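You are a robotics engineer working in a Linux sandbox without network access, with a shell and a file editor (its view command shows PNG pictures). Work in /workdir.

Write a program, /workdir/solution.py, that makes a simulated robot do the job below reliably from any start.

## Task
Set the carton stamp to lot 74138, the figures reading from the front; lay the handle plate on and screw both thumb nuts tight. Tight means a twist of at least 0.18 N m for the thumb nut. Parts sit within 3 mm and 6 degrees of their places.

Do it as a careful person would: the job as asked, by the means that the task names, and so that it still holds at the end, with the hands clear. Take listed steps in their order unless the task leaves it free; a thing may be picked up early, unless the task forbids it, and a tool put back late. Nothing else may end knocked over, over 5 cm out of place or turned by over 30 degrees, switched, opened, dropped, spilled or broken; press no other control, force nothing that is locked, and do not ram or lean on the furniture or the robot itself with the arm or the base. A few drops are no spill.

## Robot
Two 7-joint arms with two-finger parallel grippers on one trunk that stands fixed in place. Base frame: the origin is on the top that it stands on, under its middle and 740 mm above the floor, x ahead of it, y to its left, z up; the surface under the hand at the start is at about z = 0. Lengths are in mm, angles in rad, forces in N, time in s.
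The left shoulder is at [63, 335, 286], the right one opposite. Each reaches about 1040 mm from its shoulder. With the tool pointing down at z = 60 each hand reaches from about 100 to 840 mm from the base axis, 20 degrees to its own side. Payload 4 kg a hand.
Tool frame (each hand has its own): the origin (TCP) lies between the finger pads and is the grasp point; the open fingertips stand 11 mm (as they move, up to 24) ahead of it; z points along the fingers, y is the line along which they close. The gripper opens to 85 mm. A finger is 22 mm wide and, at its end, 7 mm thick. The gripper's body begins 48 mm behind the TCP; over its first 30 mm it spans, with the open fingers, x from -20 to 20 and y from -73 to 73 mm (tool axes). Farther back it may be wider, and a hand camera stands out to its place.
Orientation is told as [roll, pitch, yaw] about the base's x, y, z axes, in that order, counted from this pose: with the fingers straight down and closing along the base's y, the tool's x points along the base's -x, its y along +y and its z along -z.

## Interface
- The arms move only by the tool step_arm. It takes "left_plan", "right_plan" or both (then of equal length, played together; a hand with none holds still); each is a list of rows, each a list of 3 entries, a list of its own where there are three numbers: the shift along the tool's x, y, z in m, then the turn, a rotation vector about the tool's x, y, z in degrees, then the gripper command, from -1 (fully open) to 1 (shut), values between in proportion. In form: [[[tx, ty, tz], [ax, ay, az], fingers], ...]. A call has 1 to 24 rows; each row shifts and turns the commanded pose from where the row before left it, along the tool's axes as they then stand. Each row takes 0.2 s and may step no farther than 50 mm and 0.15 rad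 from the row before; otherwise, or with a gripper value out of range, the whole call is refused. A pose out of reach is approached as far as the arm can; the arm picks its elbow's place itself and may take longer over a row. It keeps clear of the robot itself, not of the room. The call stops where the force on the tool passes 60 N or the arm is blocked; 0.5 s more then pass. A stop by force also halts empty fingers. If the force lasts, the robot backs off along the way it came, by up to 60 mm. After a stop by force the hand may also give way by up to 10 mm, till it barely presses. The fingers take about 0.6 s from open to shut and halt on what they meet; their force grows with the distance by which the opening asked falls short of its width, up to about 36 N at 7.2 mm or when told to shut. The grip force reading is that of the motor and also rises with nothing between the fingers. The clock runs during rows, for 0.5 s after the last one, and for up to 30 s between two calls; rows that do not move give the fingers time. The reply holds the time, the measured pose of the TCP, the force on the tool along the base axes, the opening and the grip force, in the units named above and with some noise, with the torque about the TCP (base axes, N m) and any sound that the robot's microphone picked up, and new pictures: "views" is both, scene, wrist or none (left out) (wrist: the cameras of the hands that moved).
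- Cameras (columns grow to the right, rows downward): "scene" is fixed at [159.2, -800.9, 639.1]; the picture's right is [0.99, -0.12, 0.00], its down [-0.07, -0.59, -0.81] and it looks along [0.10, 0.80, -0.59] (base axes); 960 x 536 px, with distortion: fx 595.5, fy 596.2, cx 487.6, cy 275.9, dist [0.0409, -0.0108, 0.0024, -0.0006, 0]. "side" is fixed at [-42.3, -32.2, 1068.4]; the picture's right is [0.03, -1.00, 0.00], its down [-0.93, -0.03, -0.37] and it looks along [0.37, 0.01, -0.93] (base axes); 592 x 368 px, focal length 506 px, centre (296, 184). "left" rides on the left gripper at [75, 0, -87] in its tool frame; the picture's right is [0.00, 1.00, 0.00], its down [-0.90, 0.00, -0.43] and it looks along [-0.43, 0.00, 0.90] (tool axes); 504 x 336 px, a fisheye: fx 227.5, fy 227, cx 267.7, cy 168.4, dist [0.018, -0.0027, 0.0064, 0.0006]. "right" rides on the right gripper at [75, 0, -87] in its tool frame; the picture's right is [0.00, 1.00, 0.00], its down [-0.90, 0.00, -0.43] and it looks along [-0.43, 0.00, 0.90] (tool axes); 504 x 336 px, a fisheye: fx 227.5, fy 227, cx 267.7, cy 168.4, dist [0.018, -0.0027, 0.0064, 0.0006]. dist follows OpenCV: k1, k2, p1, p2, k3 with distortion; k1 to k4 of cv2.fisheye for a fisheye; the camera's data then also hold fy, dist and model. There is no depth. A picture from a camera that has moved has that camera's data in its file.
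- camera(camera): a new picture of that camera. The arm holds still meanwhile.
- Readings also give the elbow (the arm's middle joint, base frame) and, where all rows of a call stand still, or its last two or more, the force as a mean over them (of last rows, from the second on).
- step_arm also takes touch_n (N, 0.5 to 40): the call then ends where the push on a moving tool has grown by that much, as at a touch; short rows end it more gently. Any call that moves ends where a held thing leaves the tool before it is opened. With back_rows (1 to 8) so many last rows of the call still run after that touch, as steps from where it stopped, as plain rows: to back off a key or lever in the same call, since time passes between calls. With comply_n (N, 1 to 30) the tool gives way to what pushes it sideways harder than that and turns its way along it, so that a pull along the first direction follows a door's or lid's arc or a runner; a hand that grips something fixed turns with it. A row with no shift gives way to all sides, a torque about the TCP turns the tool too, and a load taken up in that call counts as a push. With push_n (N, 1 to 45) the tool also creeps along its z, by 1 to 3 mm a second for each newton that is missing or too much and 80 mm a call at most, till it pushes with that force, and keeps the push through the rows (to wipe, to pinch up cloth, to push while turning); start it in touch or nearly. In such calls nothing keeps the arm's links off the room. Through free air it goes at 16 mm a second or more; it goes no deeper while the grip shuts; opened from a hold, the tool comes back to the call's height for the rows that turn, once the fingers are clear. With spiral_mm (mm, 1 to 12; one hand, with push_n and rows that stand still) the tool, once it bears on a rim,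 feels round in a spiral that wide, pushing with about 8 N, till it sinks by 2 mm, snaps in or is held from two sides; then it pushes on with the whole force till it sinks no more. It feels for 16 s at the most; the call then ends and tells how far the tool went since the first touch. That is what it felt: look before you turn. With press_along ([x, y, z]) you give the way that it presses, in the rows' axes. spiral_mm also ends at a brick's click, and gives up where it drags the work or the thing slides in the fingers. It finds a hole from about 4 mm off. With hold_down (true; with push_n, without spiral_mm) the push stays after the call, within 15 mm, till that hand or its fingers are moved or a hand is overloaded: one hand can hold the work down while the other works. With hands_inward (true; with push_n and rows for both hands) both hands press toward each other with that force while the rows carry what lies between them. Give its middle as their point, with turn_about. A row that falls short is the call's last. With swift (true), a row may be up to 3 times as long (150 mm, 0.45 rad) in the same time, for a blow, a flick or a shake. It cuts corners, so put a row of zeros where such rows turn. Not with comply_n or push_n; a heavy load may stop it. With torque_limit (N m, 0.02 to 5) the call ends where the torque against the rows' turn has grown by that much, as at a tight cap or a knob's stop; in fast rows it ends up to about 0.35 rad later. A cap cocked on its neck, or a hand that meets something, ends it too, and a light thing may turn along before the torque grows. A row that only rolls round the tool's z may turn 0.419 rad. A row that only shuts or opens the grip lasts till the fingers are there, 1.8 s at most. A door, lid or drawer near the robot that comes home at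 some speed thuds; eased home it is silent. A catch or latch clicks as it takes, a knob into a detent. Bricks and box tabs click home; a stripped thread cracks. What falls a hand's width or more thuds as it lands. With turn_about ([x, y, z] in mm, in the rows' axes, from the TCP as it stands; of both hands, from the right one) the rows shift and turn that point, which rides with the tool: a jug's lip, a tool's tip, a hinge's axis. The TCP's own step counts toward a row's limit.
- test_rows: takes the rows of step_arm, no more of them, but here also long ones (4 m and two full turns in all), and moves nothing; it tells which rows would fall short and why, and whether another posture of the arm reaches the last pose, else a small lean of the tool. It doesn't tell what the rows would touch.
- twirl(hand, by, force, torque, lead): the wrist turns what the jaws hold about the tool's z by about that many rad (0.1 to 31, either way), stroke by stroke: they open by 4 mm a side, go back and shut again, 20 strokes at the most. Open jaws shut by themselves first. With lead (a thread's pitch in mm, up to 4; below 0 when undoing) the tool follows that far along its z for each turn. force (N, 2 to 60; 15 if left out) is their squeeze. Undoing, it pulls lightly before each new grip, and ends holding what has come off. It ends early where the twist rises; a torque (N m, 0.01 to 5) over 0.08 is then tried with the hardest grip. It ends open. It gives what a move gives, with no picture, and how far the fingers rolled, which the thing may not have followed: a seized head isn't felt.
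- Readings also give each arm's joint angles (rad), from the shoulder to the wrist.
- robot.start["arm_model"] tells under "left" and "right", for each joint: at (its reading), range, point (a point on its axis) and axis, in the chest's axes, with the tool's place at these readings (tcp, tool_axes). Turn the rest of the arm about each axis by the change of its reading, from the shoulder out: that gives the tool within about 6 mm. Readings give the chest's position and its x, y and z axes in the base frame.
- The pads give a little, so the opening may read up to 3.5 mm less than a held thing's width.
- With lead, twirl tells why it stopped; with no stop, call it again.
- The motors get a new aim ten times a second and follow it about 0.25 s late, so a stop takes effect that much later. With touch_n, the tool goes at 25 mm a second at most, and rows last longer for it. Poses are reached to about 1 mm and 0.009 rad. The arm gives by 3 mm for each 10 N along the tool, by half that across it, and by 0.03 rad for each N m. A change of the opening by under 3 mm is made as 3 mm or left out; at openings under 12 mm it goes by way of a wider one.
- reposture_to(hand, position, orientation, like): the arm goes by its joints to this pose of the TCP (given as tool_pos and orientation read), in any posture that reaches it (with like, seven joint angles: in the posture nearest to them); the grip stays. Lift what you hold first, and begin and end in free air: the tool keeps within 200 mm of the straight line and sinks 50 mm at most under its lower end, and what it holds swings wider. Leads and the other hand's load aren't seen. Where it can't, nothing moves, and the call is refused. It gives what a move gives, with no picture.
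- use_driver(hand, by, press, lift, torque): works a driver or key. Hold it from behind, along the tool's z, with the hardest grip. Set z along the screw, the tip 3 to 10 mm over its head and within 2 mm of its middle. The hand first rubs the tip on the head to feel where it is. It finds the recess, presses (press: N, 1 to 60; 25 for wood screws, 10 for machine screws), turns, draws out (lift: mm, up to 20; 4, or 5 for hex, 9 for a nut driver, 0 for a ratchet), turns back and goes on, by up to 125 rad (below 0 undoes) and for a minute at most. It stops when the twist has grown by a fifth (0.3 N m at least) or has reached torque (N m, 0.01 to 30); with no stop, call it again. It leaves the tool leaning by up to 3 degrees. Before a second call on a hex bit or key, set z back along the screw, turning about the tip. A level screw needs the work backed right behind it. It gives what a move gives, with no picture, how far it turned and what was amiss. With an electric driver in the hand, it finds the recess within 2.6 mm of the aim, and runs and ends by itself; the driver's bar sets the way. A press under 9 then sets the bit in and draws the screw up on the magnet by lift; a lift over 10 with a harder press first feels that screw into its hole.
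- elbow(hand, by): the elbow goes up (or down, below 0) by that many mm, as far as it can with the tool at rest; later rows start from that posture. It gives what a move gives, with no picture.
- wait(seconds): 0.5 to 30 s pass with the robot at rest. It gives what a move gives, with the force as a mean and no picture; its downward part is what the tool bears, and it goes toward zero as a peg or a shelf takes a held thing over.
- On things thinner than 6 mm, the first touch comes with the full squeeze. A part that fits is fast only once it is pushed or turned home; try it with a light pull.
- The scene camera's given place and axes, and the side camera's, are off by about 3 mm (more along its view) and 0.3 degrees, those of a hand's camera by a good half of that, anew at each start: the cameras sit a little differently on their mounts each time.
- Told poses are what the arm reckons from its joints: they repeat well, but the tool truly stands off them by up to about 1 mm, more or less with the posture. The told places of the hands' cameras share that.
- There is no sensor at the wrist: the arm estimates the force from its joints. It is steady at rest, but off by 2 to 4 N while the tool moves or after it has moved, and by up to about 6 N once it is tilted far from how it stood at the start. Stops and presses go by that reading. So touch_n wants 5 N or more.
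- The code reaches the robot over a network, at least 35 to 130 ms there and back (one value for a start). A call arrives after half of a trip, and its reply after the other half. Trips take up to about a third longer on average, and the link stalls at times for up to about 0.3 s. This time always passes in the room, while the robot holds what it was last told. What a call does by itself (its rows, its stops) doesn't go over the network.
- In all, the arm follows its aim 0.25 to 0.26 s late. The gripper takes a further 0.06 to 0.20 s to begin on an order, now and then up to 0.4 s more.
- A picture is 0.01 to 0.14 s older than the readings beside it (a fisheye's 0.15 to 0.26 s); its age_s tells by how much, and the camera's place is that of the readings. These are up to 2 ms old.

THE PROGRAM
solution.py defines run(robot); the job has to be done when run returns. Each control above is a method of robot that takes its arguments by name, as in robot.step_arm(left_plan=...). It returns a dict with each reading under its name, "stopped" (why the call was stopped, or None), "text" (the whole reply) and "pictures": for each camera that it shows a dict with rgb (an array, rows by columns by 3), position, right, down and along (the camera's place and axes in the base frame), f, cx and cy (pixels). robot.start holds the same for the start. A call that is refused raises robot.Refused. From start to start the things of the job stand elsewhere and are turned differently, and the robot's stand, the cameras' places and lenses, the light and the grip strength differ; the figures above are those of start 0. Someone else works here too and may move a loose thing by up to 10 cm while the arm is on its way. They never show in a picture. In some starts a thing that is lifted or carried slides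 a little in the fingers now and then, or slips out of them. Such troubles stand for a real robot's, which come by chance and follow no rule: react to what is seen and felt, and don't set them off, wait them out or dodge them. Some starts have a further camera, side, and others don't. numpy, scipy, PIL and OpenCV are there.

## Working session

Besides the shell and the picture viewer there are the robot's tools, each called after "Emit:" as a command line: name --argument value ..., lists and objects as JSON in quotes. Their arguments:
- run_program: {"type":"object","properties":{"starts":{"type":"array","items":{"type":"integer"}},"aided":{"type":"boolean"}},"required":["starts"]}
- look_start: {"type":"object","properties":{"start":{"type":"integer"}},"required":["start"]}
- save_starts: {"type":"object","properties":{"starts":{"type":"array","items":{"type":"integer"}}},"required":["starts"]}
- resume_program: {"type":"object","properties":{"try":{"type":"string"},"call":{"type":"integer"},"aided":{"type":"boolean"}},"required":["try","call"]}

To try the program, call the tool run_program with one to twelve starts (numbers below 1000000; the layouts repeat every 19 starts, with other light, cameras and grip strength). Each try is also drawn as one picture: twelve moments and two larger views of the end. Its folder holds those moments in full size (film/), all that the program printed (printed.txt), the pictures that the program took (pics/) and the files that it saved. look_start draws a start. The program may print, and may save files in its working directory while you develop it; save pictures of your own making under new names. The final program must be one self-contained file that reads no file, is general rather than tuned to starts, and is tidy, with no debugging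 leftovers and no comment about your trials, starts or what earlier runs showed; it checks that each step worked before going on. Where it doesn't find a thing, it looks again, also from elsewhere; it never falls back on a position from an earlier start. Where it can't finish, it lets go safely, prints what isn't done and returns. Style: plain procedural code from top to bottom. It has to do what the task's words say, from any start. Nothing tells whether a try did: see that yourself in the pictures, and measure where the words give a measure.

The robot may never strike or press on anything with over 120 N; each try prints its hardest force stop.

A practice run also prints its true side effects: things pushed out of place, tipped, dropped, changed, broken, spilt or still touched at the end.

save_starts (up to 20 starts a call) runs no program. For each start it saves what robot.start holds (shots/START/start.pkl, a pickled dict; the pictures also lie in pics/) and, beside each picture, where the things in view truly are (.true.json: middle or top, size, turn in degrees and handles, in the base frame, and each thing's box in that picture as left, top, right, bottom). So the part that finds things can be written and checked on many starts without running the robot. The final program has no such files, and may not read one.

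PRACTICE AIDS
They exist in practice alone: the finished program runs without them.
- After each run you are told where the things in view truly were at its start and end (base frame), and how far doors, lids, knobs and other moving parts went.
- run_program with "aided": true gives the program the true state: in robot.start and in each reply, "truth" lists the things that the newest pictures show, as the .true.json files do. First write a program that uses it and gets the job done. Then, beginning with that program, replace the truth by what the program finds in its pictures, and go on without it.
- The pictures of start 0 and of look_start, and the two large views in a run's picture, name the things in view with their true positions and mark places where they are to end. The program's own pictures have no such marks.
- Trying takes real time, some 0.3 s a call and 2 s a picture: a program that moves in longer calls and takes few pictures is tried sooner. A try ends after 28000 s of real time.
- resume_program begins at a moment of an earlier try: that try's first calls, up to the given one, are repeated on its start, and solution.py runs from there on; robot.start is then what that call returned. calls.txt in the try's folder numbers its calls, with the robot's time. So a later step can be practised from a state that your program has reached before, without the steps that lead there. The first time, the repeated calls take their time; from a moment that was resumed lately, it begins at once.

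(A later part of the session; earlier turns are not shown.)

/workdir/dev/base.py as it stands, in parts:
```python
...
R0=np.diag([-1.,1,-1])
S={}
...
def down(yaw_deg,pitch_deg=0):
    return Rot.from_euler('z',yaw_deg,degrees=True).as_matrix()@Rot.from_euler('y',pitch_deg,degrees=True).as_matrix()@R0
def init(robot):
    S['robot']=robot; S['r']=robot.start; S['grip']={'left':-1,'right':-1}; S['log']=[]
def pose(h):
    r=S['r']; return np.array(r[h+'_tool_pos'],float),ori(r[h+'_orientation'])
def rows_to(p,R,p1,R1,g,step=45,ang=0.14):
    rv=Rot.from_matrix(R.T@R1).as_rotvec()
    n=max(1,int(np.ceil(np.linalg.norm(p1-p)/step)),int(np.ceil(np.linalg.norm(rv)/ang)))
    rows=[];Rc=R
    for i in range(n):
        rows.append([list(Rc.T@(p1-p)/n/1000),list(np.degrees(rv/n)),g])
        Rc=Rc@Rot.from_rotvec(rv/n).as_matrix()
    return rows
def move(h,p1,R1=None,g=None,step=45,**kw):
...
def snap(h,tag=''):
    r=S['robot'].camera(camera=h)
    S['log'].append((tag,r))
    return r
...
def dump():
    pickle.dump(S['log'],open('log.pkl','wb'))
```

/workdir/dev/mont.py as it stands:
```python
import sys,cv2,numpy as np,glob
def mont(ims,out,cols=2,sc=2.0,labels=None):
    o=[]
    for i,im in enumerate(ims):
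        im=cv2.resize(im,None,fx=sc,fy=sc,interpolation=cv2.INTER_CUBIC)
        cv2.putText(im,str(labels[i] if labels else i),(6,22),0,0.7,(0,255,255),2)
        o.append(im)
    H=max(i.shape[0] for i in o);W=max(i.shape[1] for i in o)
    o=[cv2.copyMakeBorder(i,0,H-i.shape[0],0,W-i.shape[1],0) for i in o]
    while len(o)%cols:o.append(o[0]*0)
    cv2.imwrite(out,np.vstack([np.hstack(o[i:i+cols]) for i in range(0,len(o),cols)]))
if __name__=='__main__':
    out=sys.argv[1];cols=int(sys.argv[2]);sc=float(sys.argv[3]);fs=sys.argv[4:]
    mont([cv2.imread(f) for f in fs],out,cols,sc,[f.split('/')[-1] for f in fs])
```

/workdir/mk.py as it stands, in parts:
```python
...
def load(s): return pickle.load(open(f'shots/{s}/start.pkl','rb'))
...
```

View /workdir/v1.png

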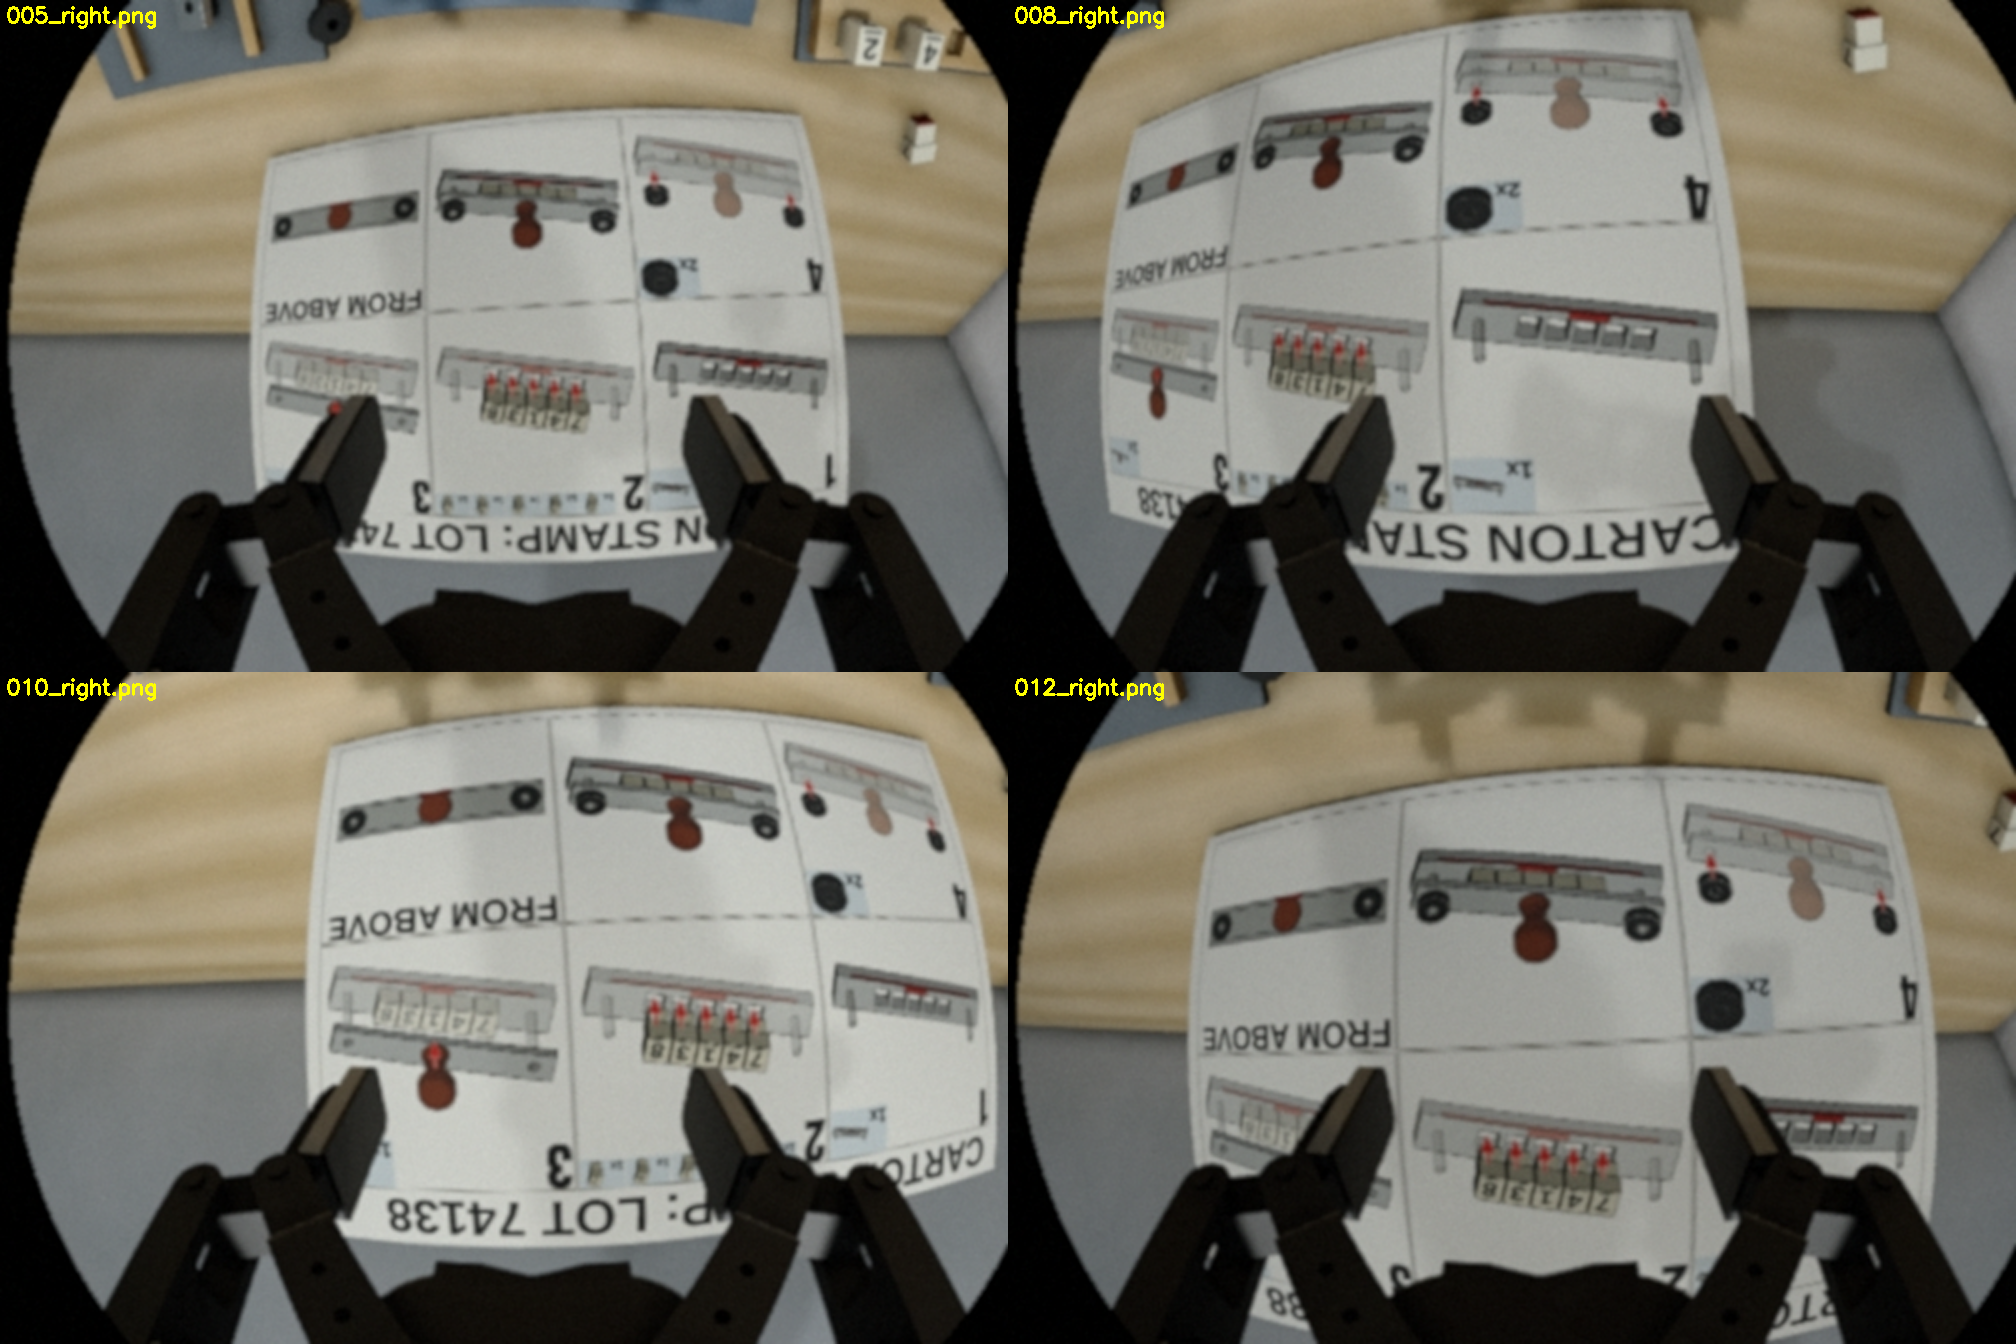

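View /workdir/v2.png

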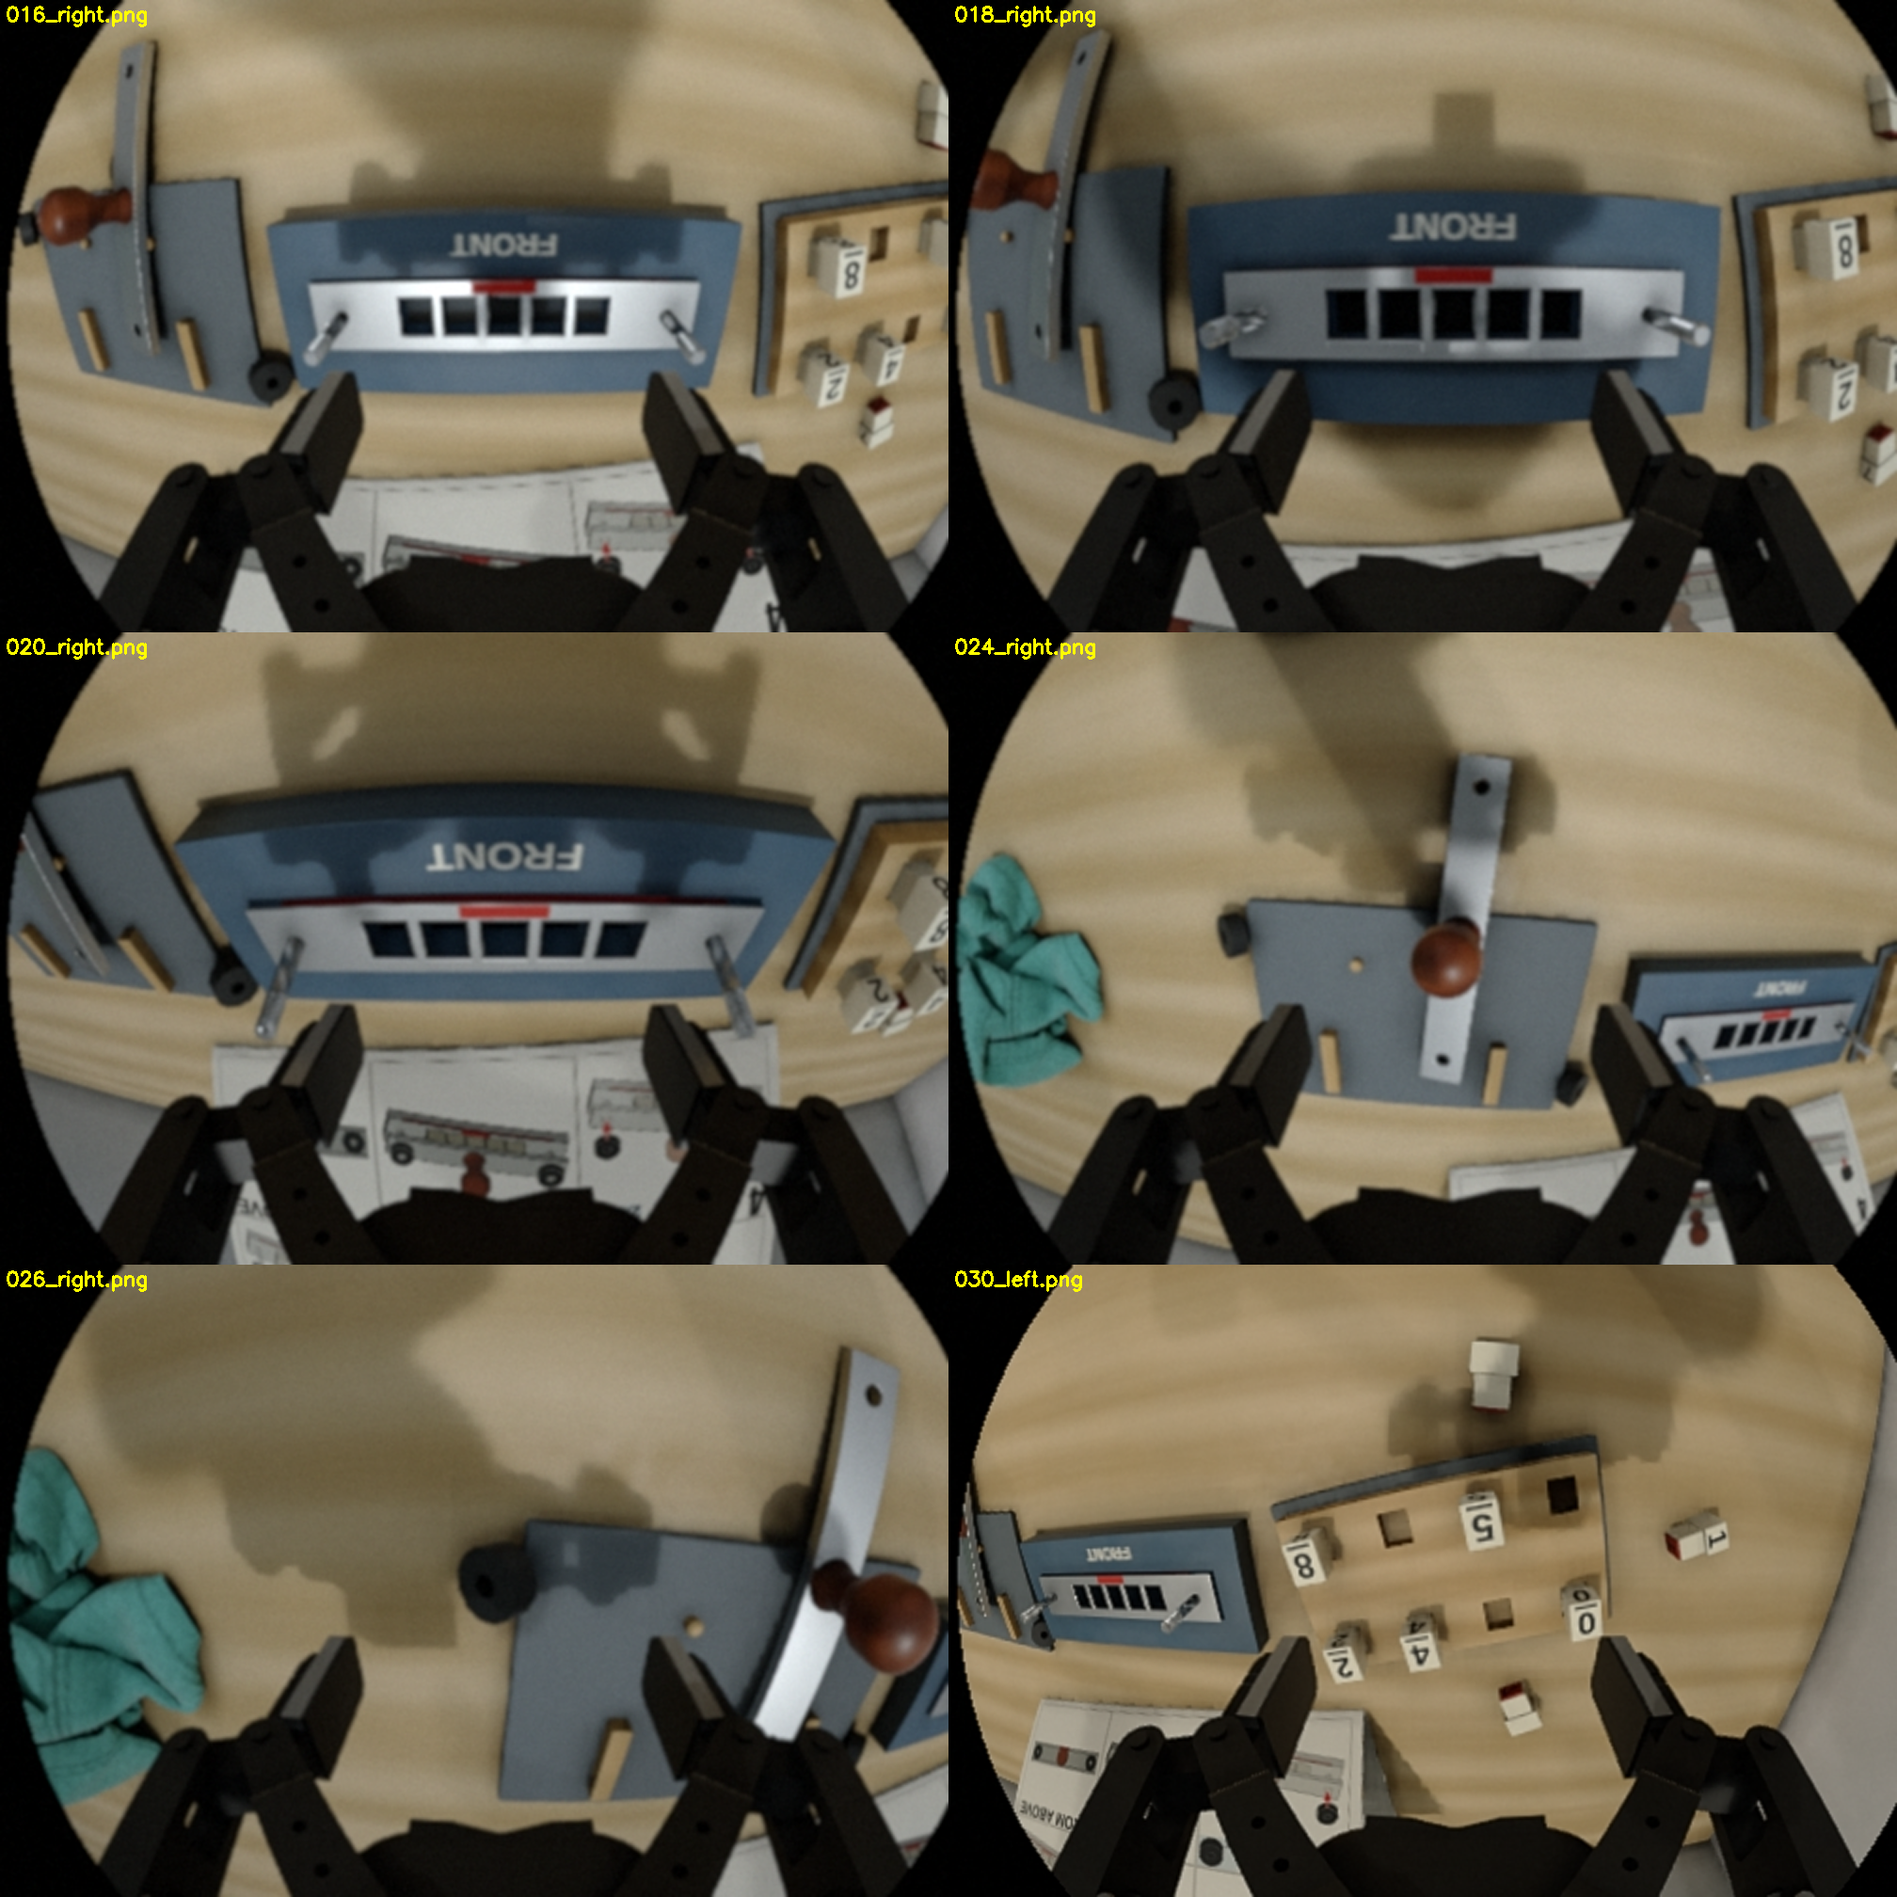

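View /workdir/v3.png

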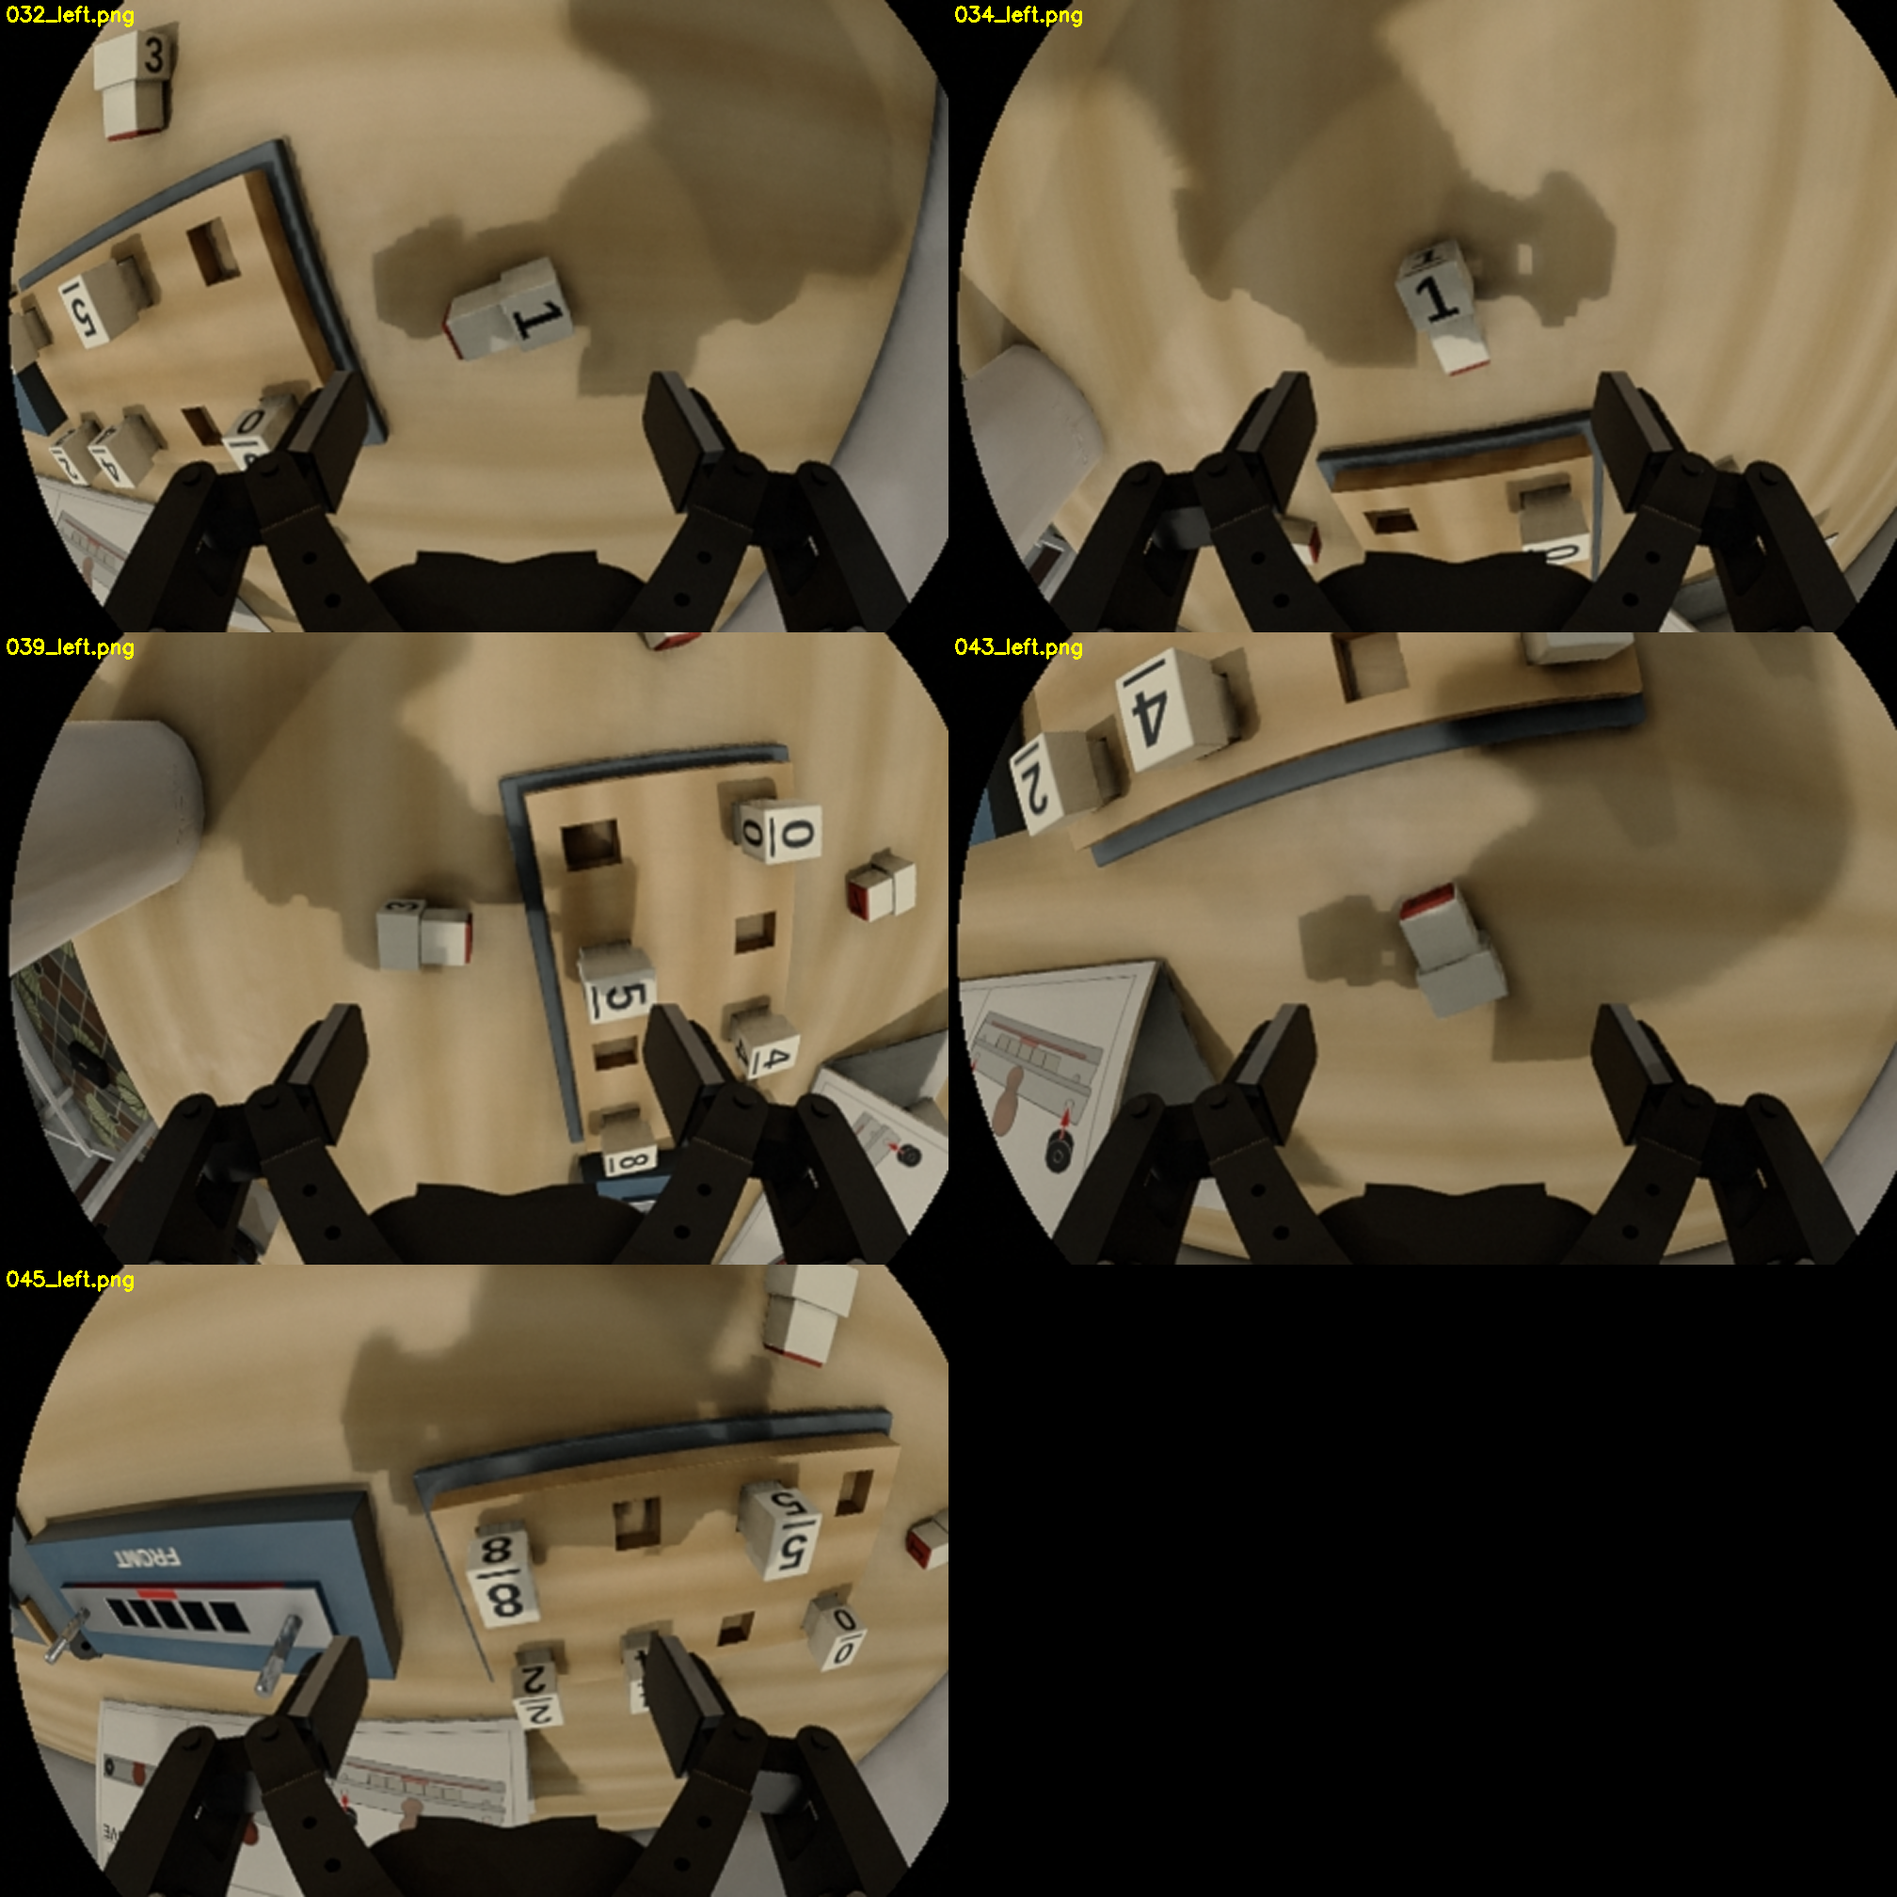

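```bash
cd /workdir; cat > dev/cam.py <<'E'
import numpy as np, cv2, json, pickle
def loadpic(path):
    d=json.load(open(path+'.json')); 
    for k in('position','right','down','along','dist'): 
        if k in d: d[k]=np.array(d[k],float)
    d['rgb']=cv2.imread(path+'.png')[:,:,::-1].copy(); return d
def axes(p):
    A=np.array([p['right'],p['down'],p['along']]); u,s,vt=np.linalg.svd(A); return u@vt
def proj(p,X):
    c=(np.asarray(X,float)-p['position'])@axes(p).T
    r=np.hypot(c[...,0],c[...,1])+1e-9; t=np.arctan2(r,c[...,2]);k=p['dist'];t2=t*t
    td=t*(1+t2*(k[0]+t2*(k[1]+t2*(k[2]+t2*k[3]))))
    return np.stack([p['f']*td*c[...,0]/r+p['cx'],p['fy']*td*c[...,1]/r+p['cy']],-1)
def ray(p,uv):
    uv=np.asarray(uv,float);x=(uv[...,0]-p['cx'])/p['f'];y=(uv[...,1]-p['cy'])/p['fy'];td=np.hypot(x,y)+1e-9;t=td.copy();k=p['dist']
    for i in range(12):
        t2=t*t;t=td/(1+t2*(k[0]+t2*(k[1]+t2*(k[2]+t2*k[3]))))
    return np.stack([np.sin(t)*x/td,np.sin(t)*y/td,np.cos(t)],-1)@axes(p)
def tri(obs):
    A=np.zeros((3,3));b=np.zeros(3)
    for p,uv in obs:
        d=ray(p,uv);M=np.eye(3)-np.outer(d,d);A+=M;b+=M@p['position']
    X=np.linalg.solve(A,b);return X,[np.round(proj(p,X)-uv,1) for p,uv in obs]
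def ortho(p,o,ex,ey,w,h,s,grid=0):
    a,b=np.meshgrid((np.arange(int(w*s))+.5)/s-w/2,(np.arange(int(h*s))+.5)/s-h/2)
    X=np.array(o,float)+a[...,None]*np.array(ex,float)+b[...,None]*np.array(ey,float)
    uv=proj(p,X).astype(np.float32)
    im=cv2.remap(p['rgb'],uv[...,0],uv[...,1],cv2.INTER_CUBIC)
    if grid:
        for g in range(-int(w/2/grid),int(w/2/grid)+1):
            for k in range(-int(h/2/grid),int(h/2/grid)+1):
                cv2.circle(im,(int((g*grid+w/2)*s),int((k*grid+h/2)*s)),2 if g*k==0 else 1,(0,255,0),-1)
    return im
E
cat > t.py <<'E'
import sys; sys.path.insert(0,'dev')
from cam import *
P='runs/002_start0/pics/'
ims=[]
for n in('016_right','018_right','020_right'):
    p=loadpic(P+n); ims.append(ortho(p,[348,-20,29],[0,-1,0],[-1,0,0],250,60,6,10))
cv2.imwrite('v1.png',np.vstack(ims)[:,:,::-1])
E
python3 t.py
```

```text
(no output)
```

View /workdir/v1.png

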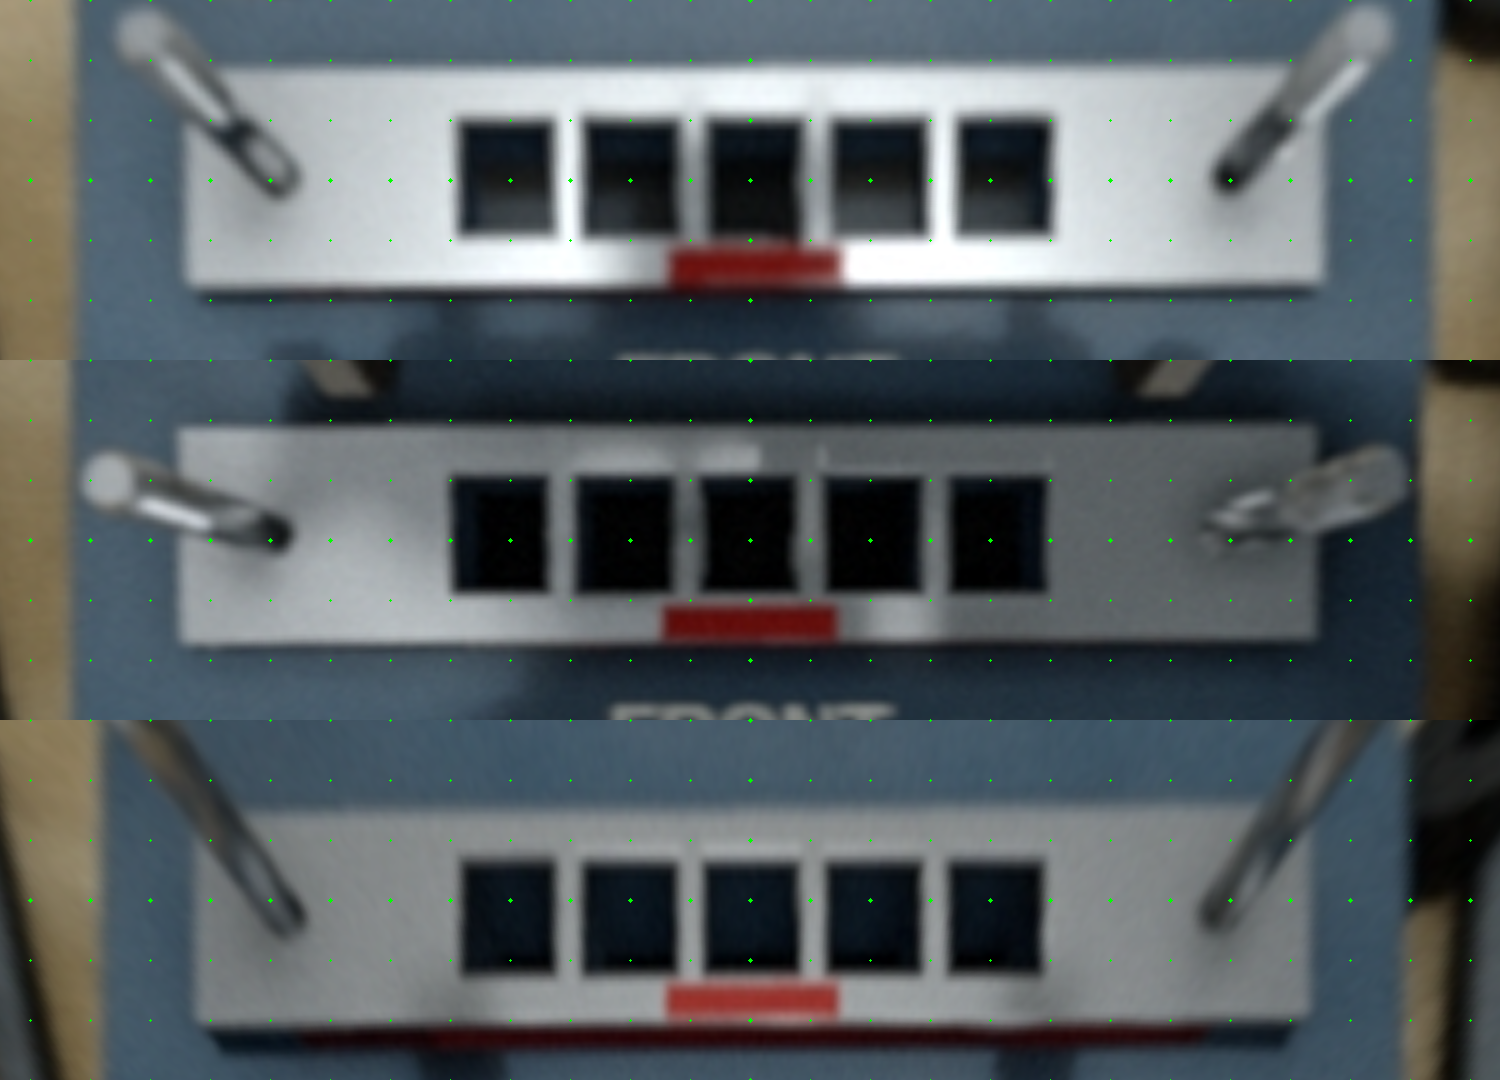

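```bash
cd /workdir; cat > dev/e2.py <<'E'
def rpy(R): return list(Rot.from_matrix(R@R0).as_euler('xyz'))
def run(robot):
    init(robot)
    def strip(r): return {k:v for k,v in r.items() if k not in('pictures',)}
    p,R=pose('left')
    rows=rows_to(p,R,np.array([200,300,50.]),down(-90),-1,1000,3)
    print(strip(robot.test_rows(left_plan=rows)))
    rows=rows_to(p,R,np.array([400,200,50.]),down(-90),-1,1000,3)
    print(strip(robot.test_rows(left_plan=rows)))
    rows=rows_to(p,R,np.array([400,200,50.]),down(120),-1,1000,3)
    print(strip(robot.test_rows(left_plan=rows)))
    r=robot.reposture_to(hand='left',position=[400,250,250],orientation=rpy(down(120)),like=[0.5,0.4,0.3,1.6,0,1.2,1.0]);S['r']=r
    print(strip(r))
    traj=[]
    def mv(h,*a,**k):
        q0=S['r'][h+'_joint angles'];p0=pose(h)
        move(h,*a,**k);traj.append((h,q0,p0,S['r'][h+'_joint angles'],pose(h)))
    mv('left',[400,350,150],down(180))
    mv('left',[400,350,150],down(-90))
    mv('left',[400,350,150],down(-90,40))
    mv('left',[400,350,150],down(-90,-40))
    mv('left',[300,150,150],down(-90,0))
    mv('left',[200,0,150],down(-90,0))
    mv('left',[200,0,150],down(-90,-55))
    mv('left',[300,300,250],down(-90,-30))
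    mv('left',[350,300,300],down(-90,0))
    mv('right',[300,-200,150],down(90,0))
    mv('right',[200,0,150],down(90,0))
    mv('right',[200,0,150],down(90,-55))
    mv('right',[300,-200,250],down(0,0))
    # photograph the right hand with the left camera
    mv('right',[300,-50,150],down(0,0))
    mv('left',[330,140,230],down(-90,-60));snap('left','hand')
    mv('right',[300,-50,150],down(90,0));snap('left','hand')
    for g in (-0.5,0,0.4,1):
        S['r']=robot.step_arm(right_plan=[[[0,0,0],[0,0,0],g]]);S['grip']['right']=g
        print(g,S['r']['right_finger_gap'],S['r']['right_grasp_force'],S['r']['time'])
        snap('right','g%s'%g)
        if g==0.4: snap('left','hand')
    r=snap('scene'); print(r.keys()); print(r['truth'][:2] if 'truth' in r else None)
    pickle.dump(traj,open('traj.pkl','wb'))
E
cat dev/base.py dev/e2.py > solution.py
```

```text
(no output)
```

Emit:
run_program --starts '[0]'

```text
start 0: the program ran to its end; ended at 55 s after 32 calls; force stops 0; side effects: none; picture: runs/003_start0/film.png
truly, at the start (base frame, mm): figure seven type middle [452.0, 289.0, 10.0], turned 23.0 degrees; figure four type middle [372.0, 218.0, 31.0], turned -78.0 degrees; figure one type middle [310.0, 402.0, 13.0], turned 21.0 degrees; figure three type middle [217.0, 259.0, 10.0], turned 177.0 degrees; figure eight type middle [314.0, 154.0, 31.0], turned -78.0 degrees; handle plate middle [275.0, -249.0, 43.0], turned 172.0 degrees; thumb nut middle [279.0, -382.0, 11.0], turned -65.0 degrees; thumb nut middle [396.0, -166.0, 12.0], turned -125.0 degrees; stamp leaflet middle [575.0, -35.0, 133.0], turned -85.0 degrees; figure zero type middle [352.0, 316.0, 31.0], turned -78.0 degrees; type holder middle [348.0, -20.0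, 41.0], turned -90.0 degrees; setting cradle middle [348.0, -20.0, 12.0], turned -90.0 degrees; figure two type middle [383.0, 169.0, 31.0], turned -78.0 degrees; type rack middle [333.0, 235.0, 11.0], turned -78.0 degrees; stamp parts board middle [342.0, -274.0, 9.0], turned -95.0 degrees; figure five type middle [293.0, 252.0, 31.0], turned -78.0 degrees
truly, at the end (base frame, mm): figure seven type middle [452.0, 289.0, 10.0], turned 23.0 degrees; figure four type middle [372.0, 218.0, 31.0], turned -78.0 degrees; figure one type middle [310.0, 402.0, 13.0], turned 21.0 degrees; figure three type middle [217.0, 259.0, 10.0], turned 177.0 degrees; figure eight type middle [314.0, 154.0, 31.0], turned -78.0 degrees; handle plate middle [275.0, -249.0, 43.0], turned 172.0 degrees; thumb nut middle [279.0, -382.0, 11.0], turned -65.0 degrees; thumb nut middle [396.0, -166.0, 12.0], turned -125.0 degrees; type holder middle [348.0, -20.0, 41.0], turned -90.0 degrees; setting cradle middle [348.0, -20.0, 12.0], turned -90.0 degrees; figure two type middle [383.0, 169.0, 31.0], turned -78.0 degrees; figure five type middle [293.0, 252.0, 31.0], turned -78.0 degrees; type rack middle [333.0, 235.0, 11.0], turned -78.0 degrees; figure zero type middle [352.0, 316.0, 31.0], turned -78.0 degrees; stamp parts board middle [342.0, -274.0, 9.0], turned -95.0 degrees; stamp leaflet middle [575.0, -35.0, 133.0], turned -85.0 degrees
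 'right_joint angles': [0.094, 0.396, -0.595, 1.506, 0.227, 1.309, 2.429], 'right_elbow': [219.1, -321.0, 675.0], 'chest position': [-0.1, -0.0, 285.7], 'chest axes': [[1.0, 0.0, 0.0], [0.0, 1.0, 0.0], [0.0, 0.0, 1.0]]}
move left [400 350 150] err [ 0.   0.1 -0.1] [0.11 0.11 0.21] [0.168, 0.302, 0.286, 2.091, -0.12, 0.764, 0.19] [-1.2, -0.7, -0.9]
move left [400 350 150] err [ 0.  -0.3  0.3] [-0.11  0.11 -0.01] [0.471, 0.34, 0.681, 2.1, -0.298, 0.798, -1.178] [-0.7, -0.6, -0.9]
move left [400 350 150] err [ 0.6  0.3 -0.3] [ 0.28 -0.26 -0.29] [1.15, 0.71, 0.984, 2.059, 0.145, 0.829, -1.916] [1.5, -1.4, -2.0]
move left [400 350 150] err [-0.3  0.4  0.3] [ 0.12 -0.18  0.14] [-0.255, 0.579, 0.456, 1.984, -0.794, 1.288, -0.375] [-3.9, -0.1, 0.0]
move left [300 150 150] err [-0.8  0.3  1.2] [-0.17 -0.    0.22] [1.354, 0.274, 0.876, 2.225, -0.312, 0.761, -1.843] [-0.6, -1.0, -0.8]
move left [200   0 150] err [-1.3 -0.8  0.1] [-0.11  0.29 -0.18] [1.744, 0.396, 0.761, 2.047, -0.374, 0.838, -2.332] [-0.5, 0.1, -1.2]
move left [200   0 150] err [-0.2 -0.1  0.5] [21.31 -0.06 -0.29] [0.85, 0.211, 0.012, 2.527, -1.709, 0.387, -0.777] [-2.8, -1.0, -1.3]
move left [300 300 250] err [ 0.5  0.  -1.6] [-0.14  0.35  0.02] [-0.632, 0.058, -0.155, 2.162, -0.482, 1.225, -0.862] [-2.8, -0.3, -0.5]
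move left [350 300 300] err [-1.1  1.4  0.8] [-0.   -0.17 -0.01] [-0.349, -0.012, -0.433, 1.894, -0.005, 1.257, -1.655] [-0.6, -0.4, -0.4]
move right [ 300 -200  150] err [ 0.1 -0.4  0.4] [ 0.11 -0.11  0.13] [-0.515, 0.864, -1.674, 2.248, 0.939, 1.215, 3.058] [2.3, 1.3, 1.1]
move right [200   0 150] err [0.5 0.2 0. ] [ 0.   0.  -0.1] [0.304, 0.834, -1.428, 2.002, 0.915, 1.183, 2.594] [-0.2, -0.1, -0.8]
move right [200   0 150] err [0.6 1.1 0.5] [-18.9    0.32   0.07] [-0.161, 0.799, -1.506, 2.529, 1.85, 0.513, 1.941] [1.0, 1.6, 0.4]
move right [ 300 -200  250] err [-0.4 -0.5  0.6] [ 0.23 -0.11  0.11] [-0.77, 0.545, -1.784, 2.044, 0.559, 1.271, 1.913] [-1.2, 1.6, 0.1]
move right [300 -50 150] err [ 0.2  0.4 -1.3] [-0.63  0.29  0.12] [0.086, 0.679, -1.182, 1.962, 0.738, 1.038, 1.531] [-2.4, -0.8, 2.4]
move left [330 140 230] err [0.6 0.2 0.2] [-0.1  -0.09 -0.03] [-0.6, 0.431, -0.401, 2.346, -1.056, 1.044, -0.492] [-5.3, -2.0, -1.7]
move right [300 -50 150] err [ 0.1 -0.1  0.2] [ 0.4  -0.4   0.01] [0.003, 0.948, -1.532, 1.979, 1.007, 1.304, 2.817] [-0.7, -0.9, 0.6]
-0.5 64.0 0.0 52.1
0 42.1 0.0 53.1
0.4 25.1 0.0 54.1
1 0.0 27.5 55.4
dict_keys(['stopped', 'text', 'taken', 'pictures'])
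None
```

```bash
cd /workdir; head -c 2600 runs/003_start0/printed.txt; P=runs/003_start0/pics; ls $P/*.png; python3 dev/mont.py v1.png 3 1.3 $(ls $P/0[1-9]*.png | grep -v scene)
```

```text
{'stopped': None, 'text': 'left hand would fall short: row 1 (row 1: joint 4 at its end (1 is at the shoulder); short by 88.0 mm and 0.349 rad; no clear posture reaches the last pose from here; it does with the tool turned by [0.0, 0.524, 0.0] rad about the base axes)', 'left hand would fall short': 'row 1 (row 1: joint 4 at its end (1 is at the shoulder); short by 88.0 mm and 0.349 rad; no clear posture reaches the last pose from here; it does with the tool turned by [0.0, 0.524, 0.0] rad about the base axes)'}
{'stopped': None, 'text': 'every row is in reach', 'every row is in reach': ''}
{'stopped': None, 'text': 'left hand would fall short: row 1 (row 1: joint 6, 7 at its end (1 is at the shoulder); short by 143.0 mm and 1.03 rad; another posture of the arm reaches the last pose)', 'left hand would fall short': 'row 1 (row 1: joint 6, 7 at its end (1 is at the shoulder); short by 143.0 mm and 1.03 rad; another posture of the arm reaches the last pose)'}
{'stopped': None, 'text': 'time: 11.3\nleft_tool_pos: [399.8, 250.2, 250.2]\nleft_orientation: [0.0, 0.003, 2.094]\nleft_contact_force: [-0.3, -0.5, -0.8]\nleft_ft_torque: [-0.02, -0.03, 0.09]\nleft_finger_gap: 85.3\nleft_grasp_force: 0.0\nleft_joint angles: [0.278, 0.159, 0.063, 1.878, -0.014, 1.101, 0.838]\nleft_elbow: [125.7, 317.0, 701.2]\nright_tool_pos: [444.8, -117.6, 286.0]\nright_orientation: [0.0, -0.002, 0.001]\nright_contact_force: [0.0, 0.0, -0.1]\nright_ft_torque: [-0.01, -0.01, 0.0]\nright_finger_gap: 85.3\nright_grasp_force: 0.1\nright_joint angles: [0.094, 0.396, -0.595, 1.506, 0.227, 1.309, 2.429]\nright_elbow: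 [219.1, -321.0, 675.0]\nchest position: [-0.1, -0.0, 285.7]\nchest axes: [[1.0, 0.0, 0.0], [0.0, 1.0, 0.0], [0.0, 0.0, 1.0]]', 'time': 11.3, 'left_tool_pos': [399.8, 250.2, 250.2], 'left_orientation': [0.0, 0.003, 2.094], 'left_contact_force': [-0.3, -0.5, -0.8], 'left_ft_torque': [-0.02, -0.03, 0.09], 'left_finger_gap': 85.3, 'left_grasp_force': 0.0, 'left_joint angles': [0.278, 0.159, 0.063, 1.878, -0.014, 1.101, 0.838], 'left_elbow': [125.7, 317.0, 701.2], 'right_tool_pos': [444.8, -117.6, 286.0], 'right_orientation': [0.0, -0.002, 0.001], 'right_contact_force': [0.0, 0.0, -0.1], 'right_ft_torque': [-0.01, -0.01, 0.0], 'right_finger_gap': 85.3, 'right_grasp_force': 0.1, 'right_joint angles': [0.094, 0.396, -0.595, 1.506, 0.227, 1.309, 2.429], 'right_elbow': [219.1, -321.0, 675.0], 'chest position': [-0.1, -0.0, 285.7], 'chest axes': [[1.0, 0.0, 0.0], [0.0, 1.0, 0.0], [0.0, 0.0, 1.0]]}
move left [400 350 150] err [ 0.   0.1 -0.1] [0.11 0.11 0.21] [0.168, 0.302, 0.286, 2.091,runs/003_start0/pics/000_left.png
runs/003_start0/pics/000_right.png
runs/003_start0/pics/000_scene.png
runs/003_start0/pics/000_side.png
runs/003_start0/pics/027_left.png
runs/003_start0/pics/029_left.png
runs/003_start0/pics/031_right.png
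runs/003_start0/pics/034_right.png
runs/003_start0/pics/036_right.png
runs/003_start0/pics/037_left.png
runs/003_start0/pics/039_right.png
runs/003_start0/pics/040_scene.png
```

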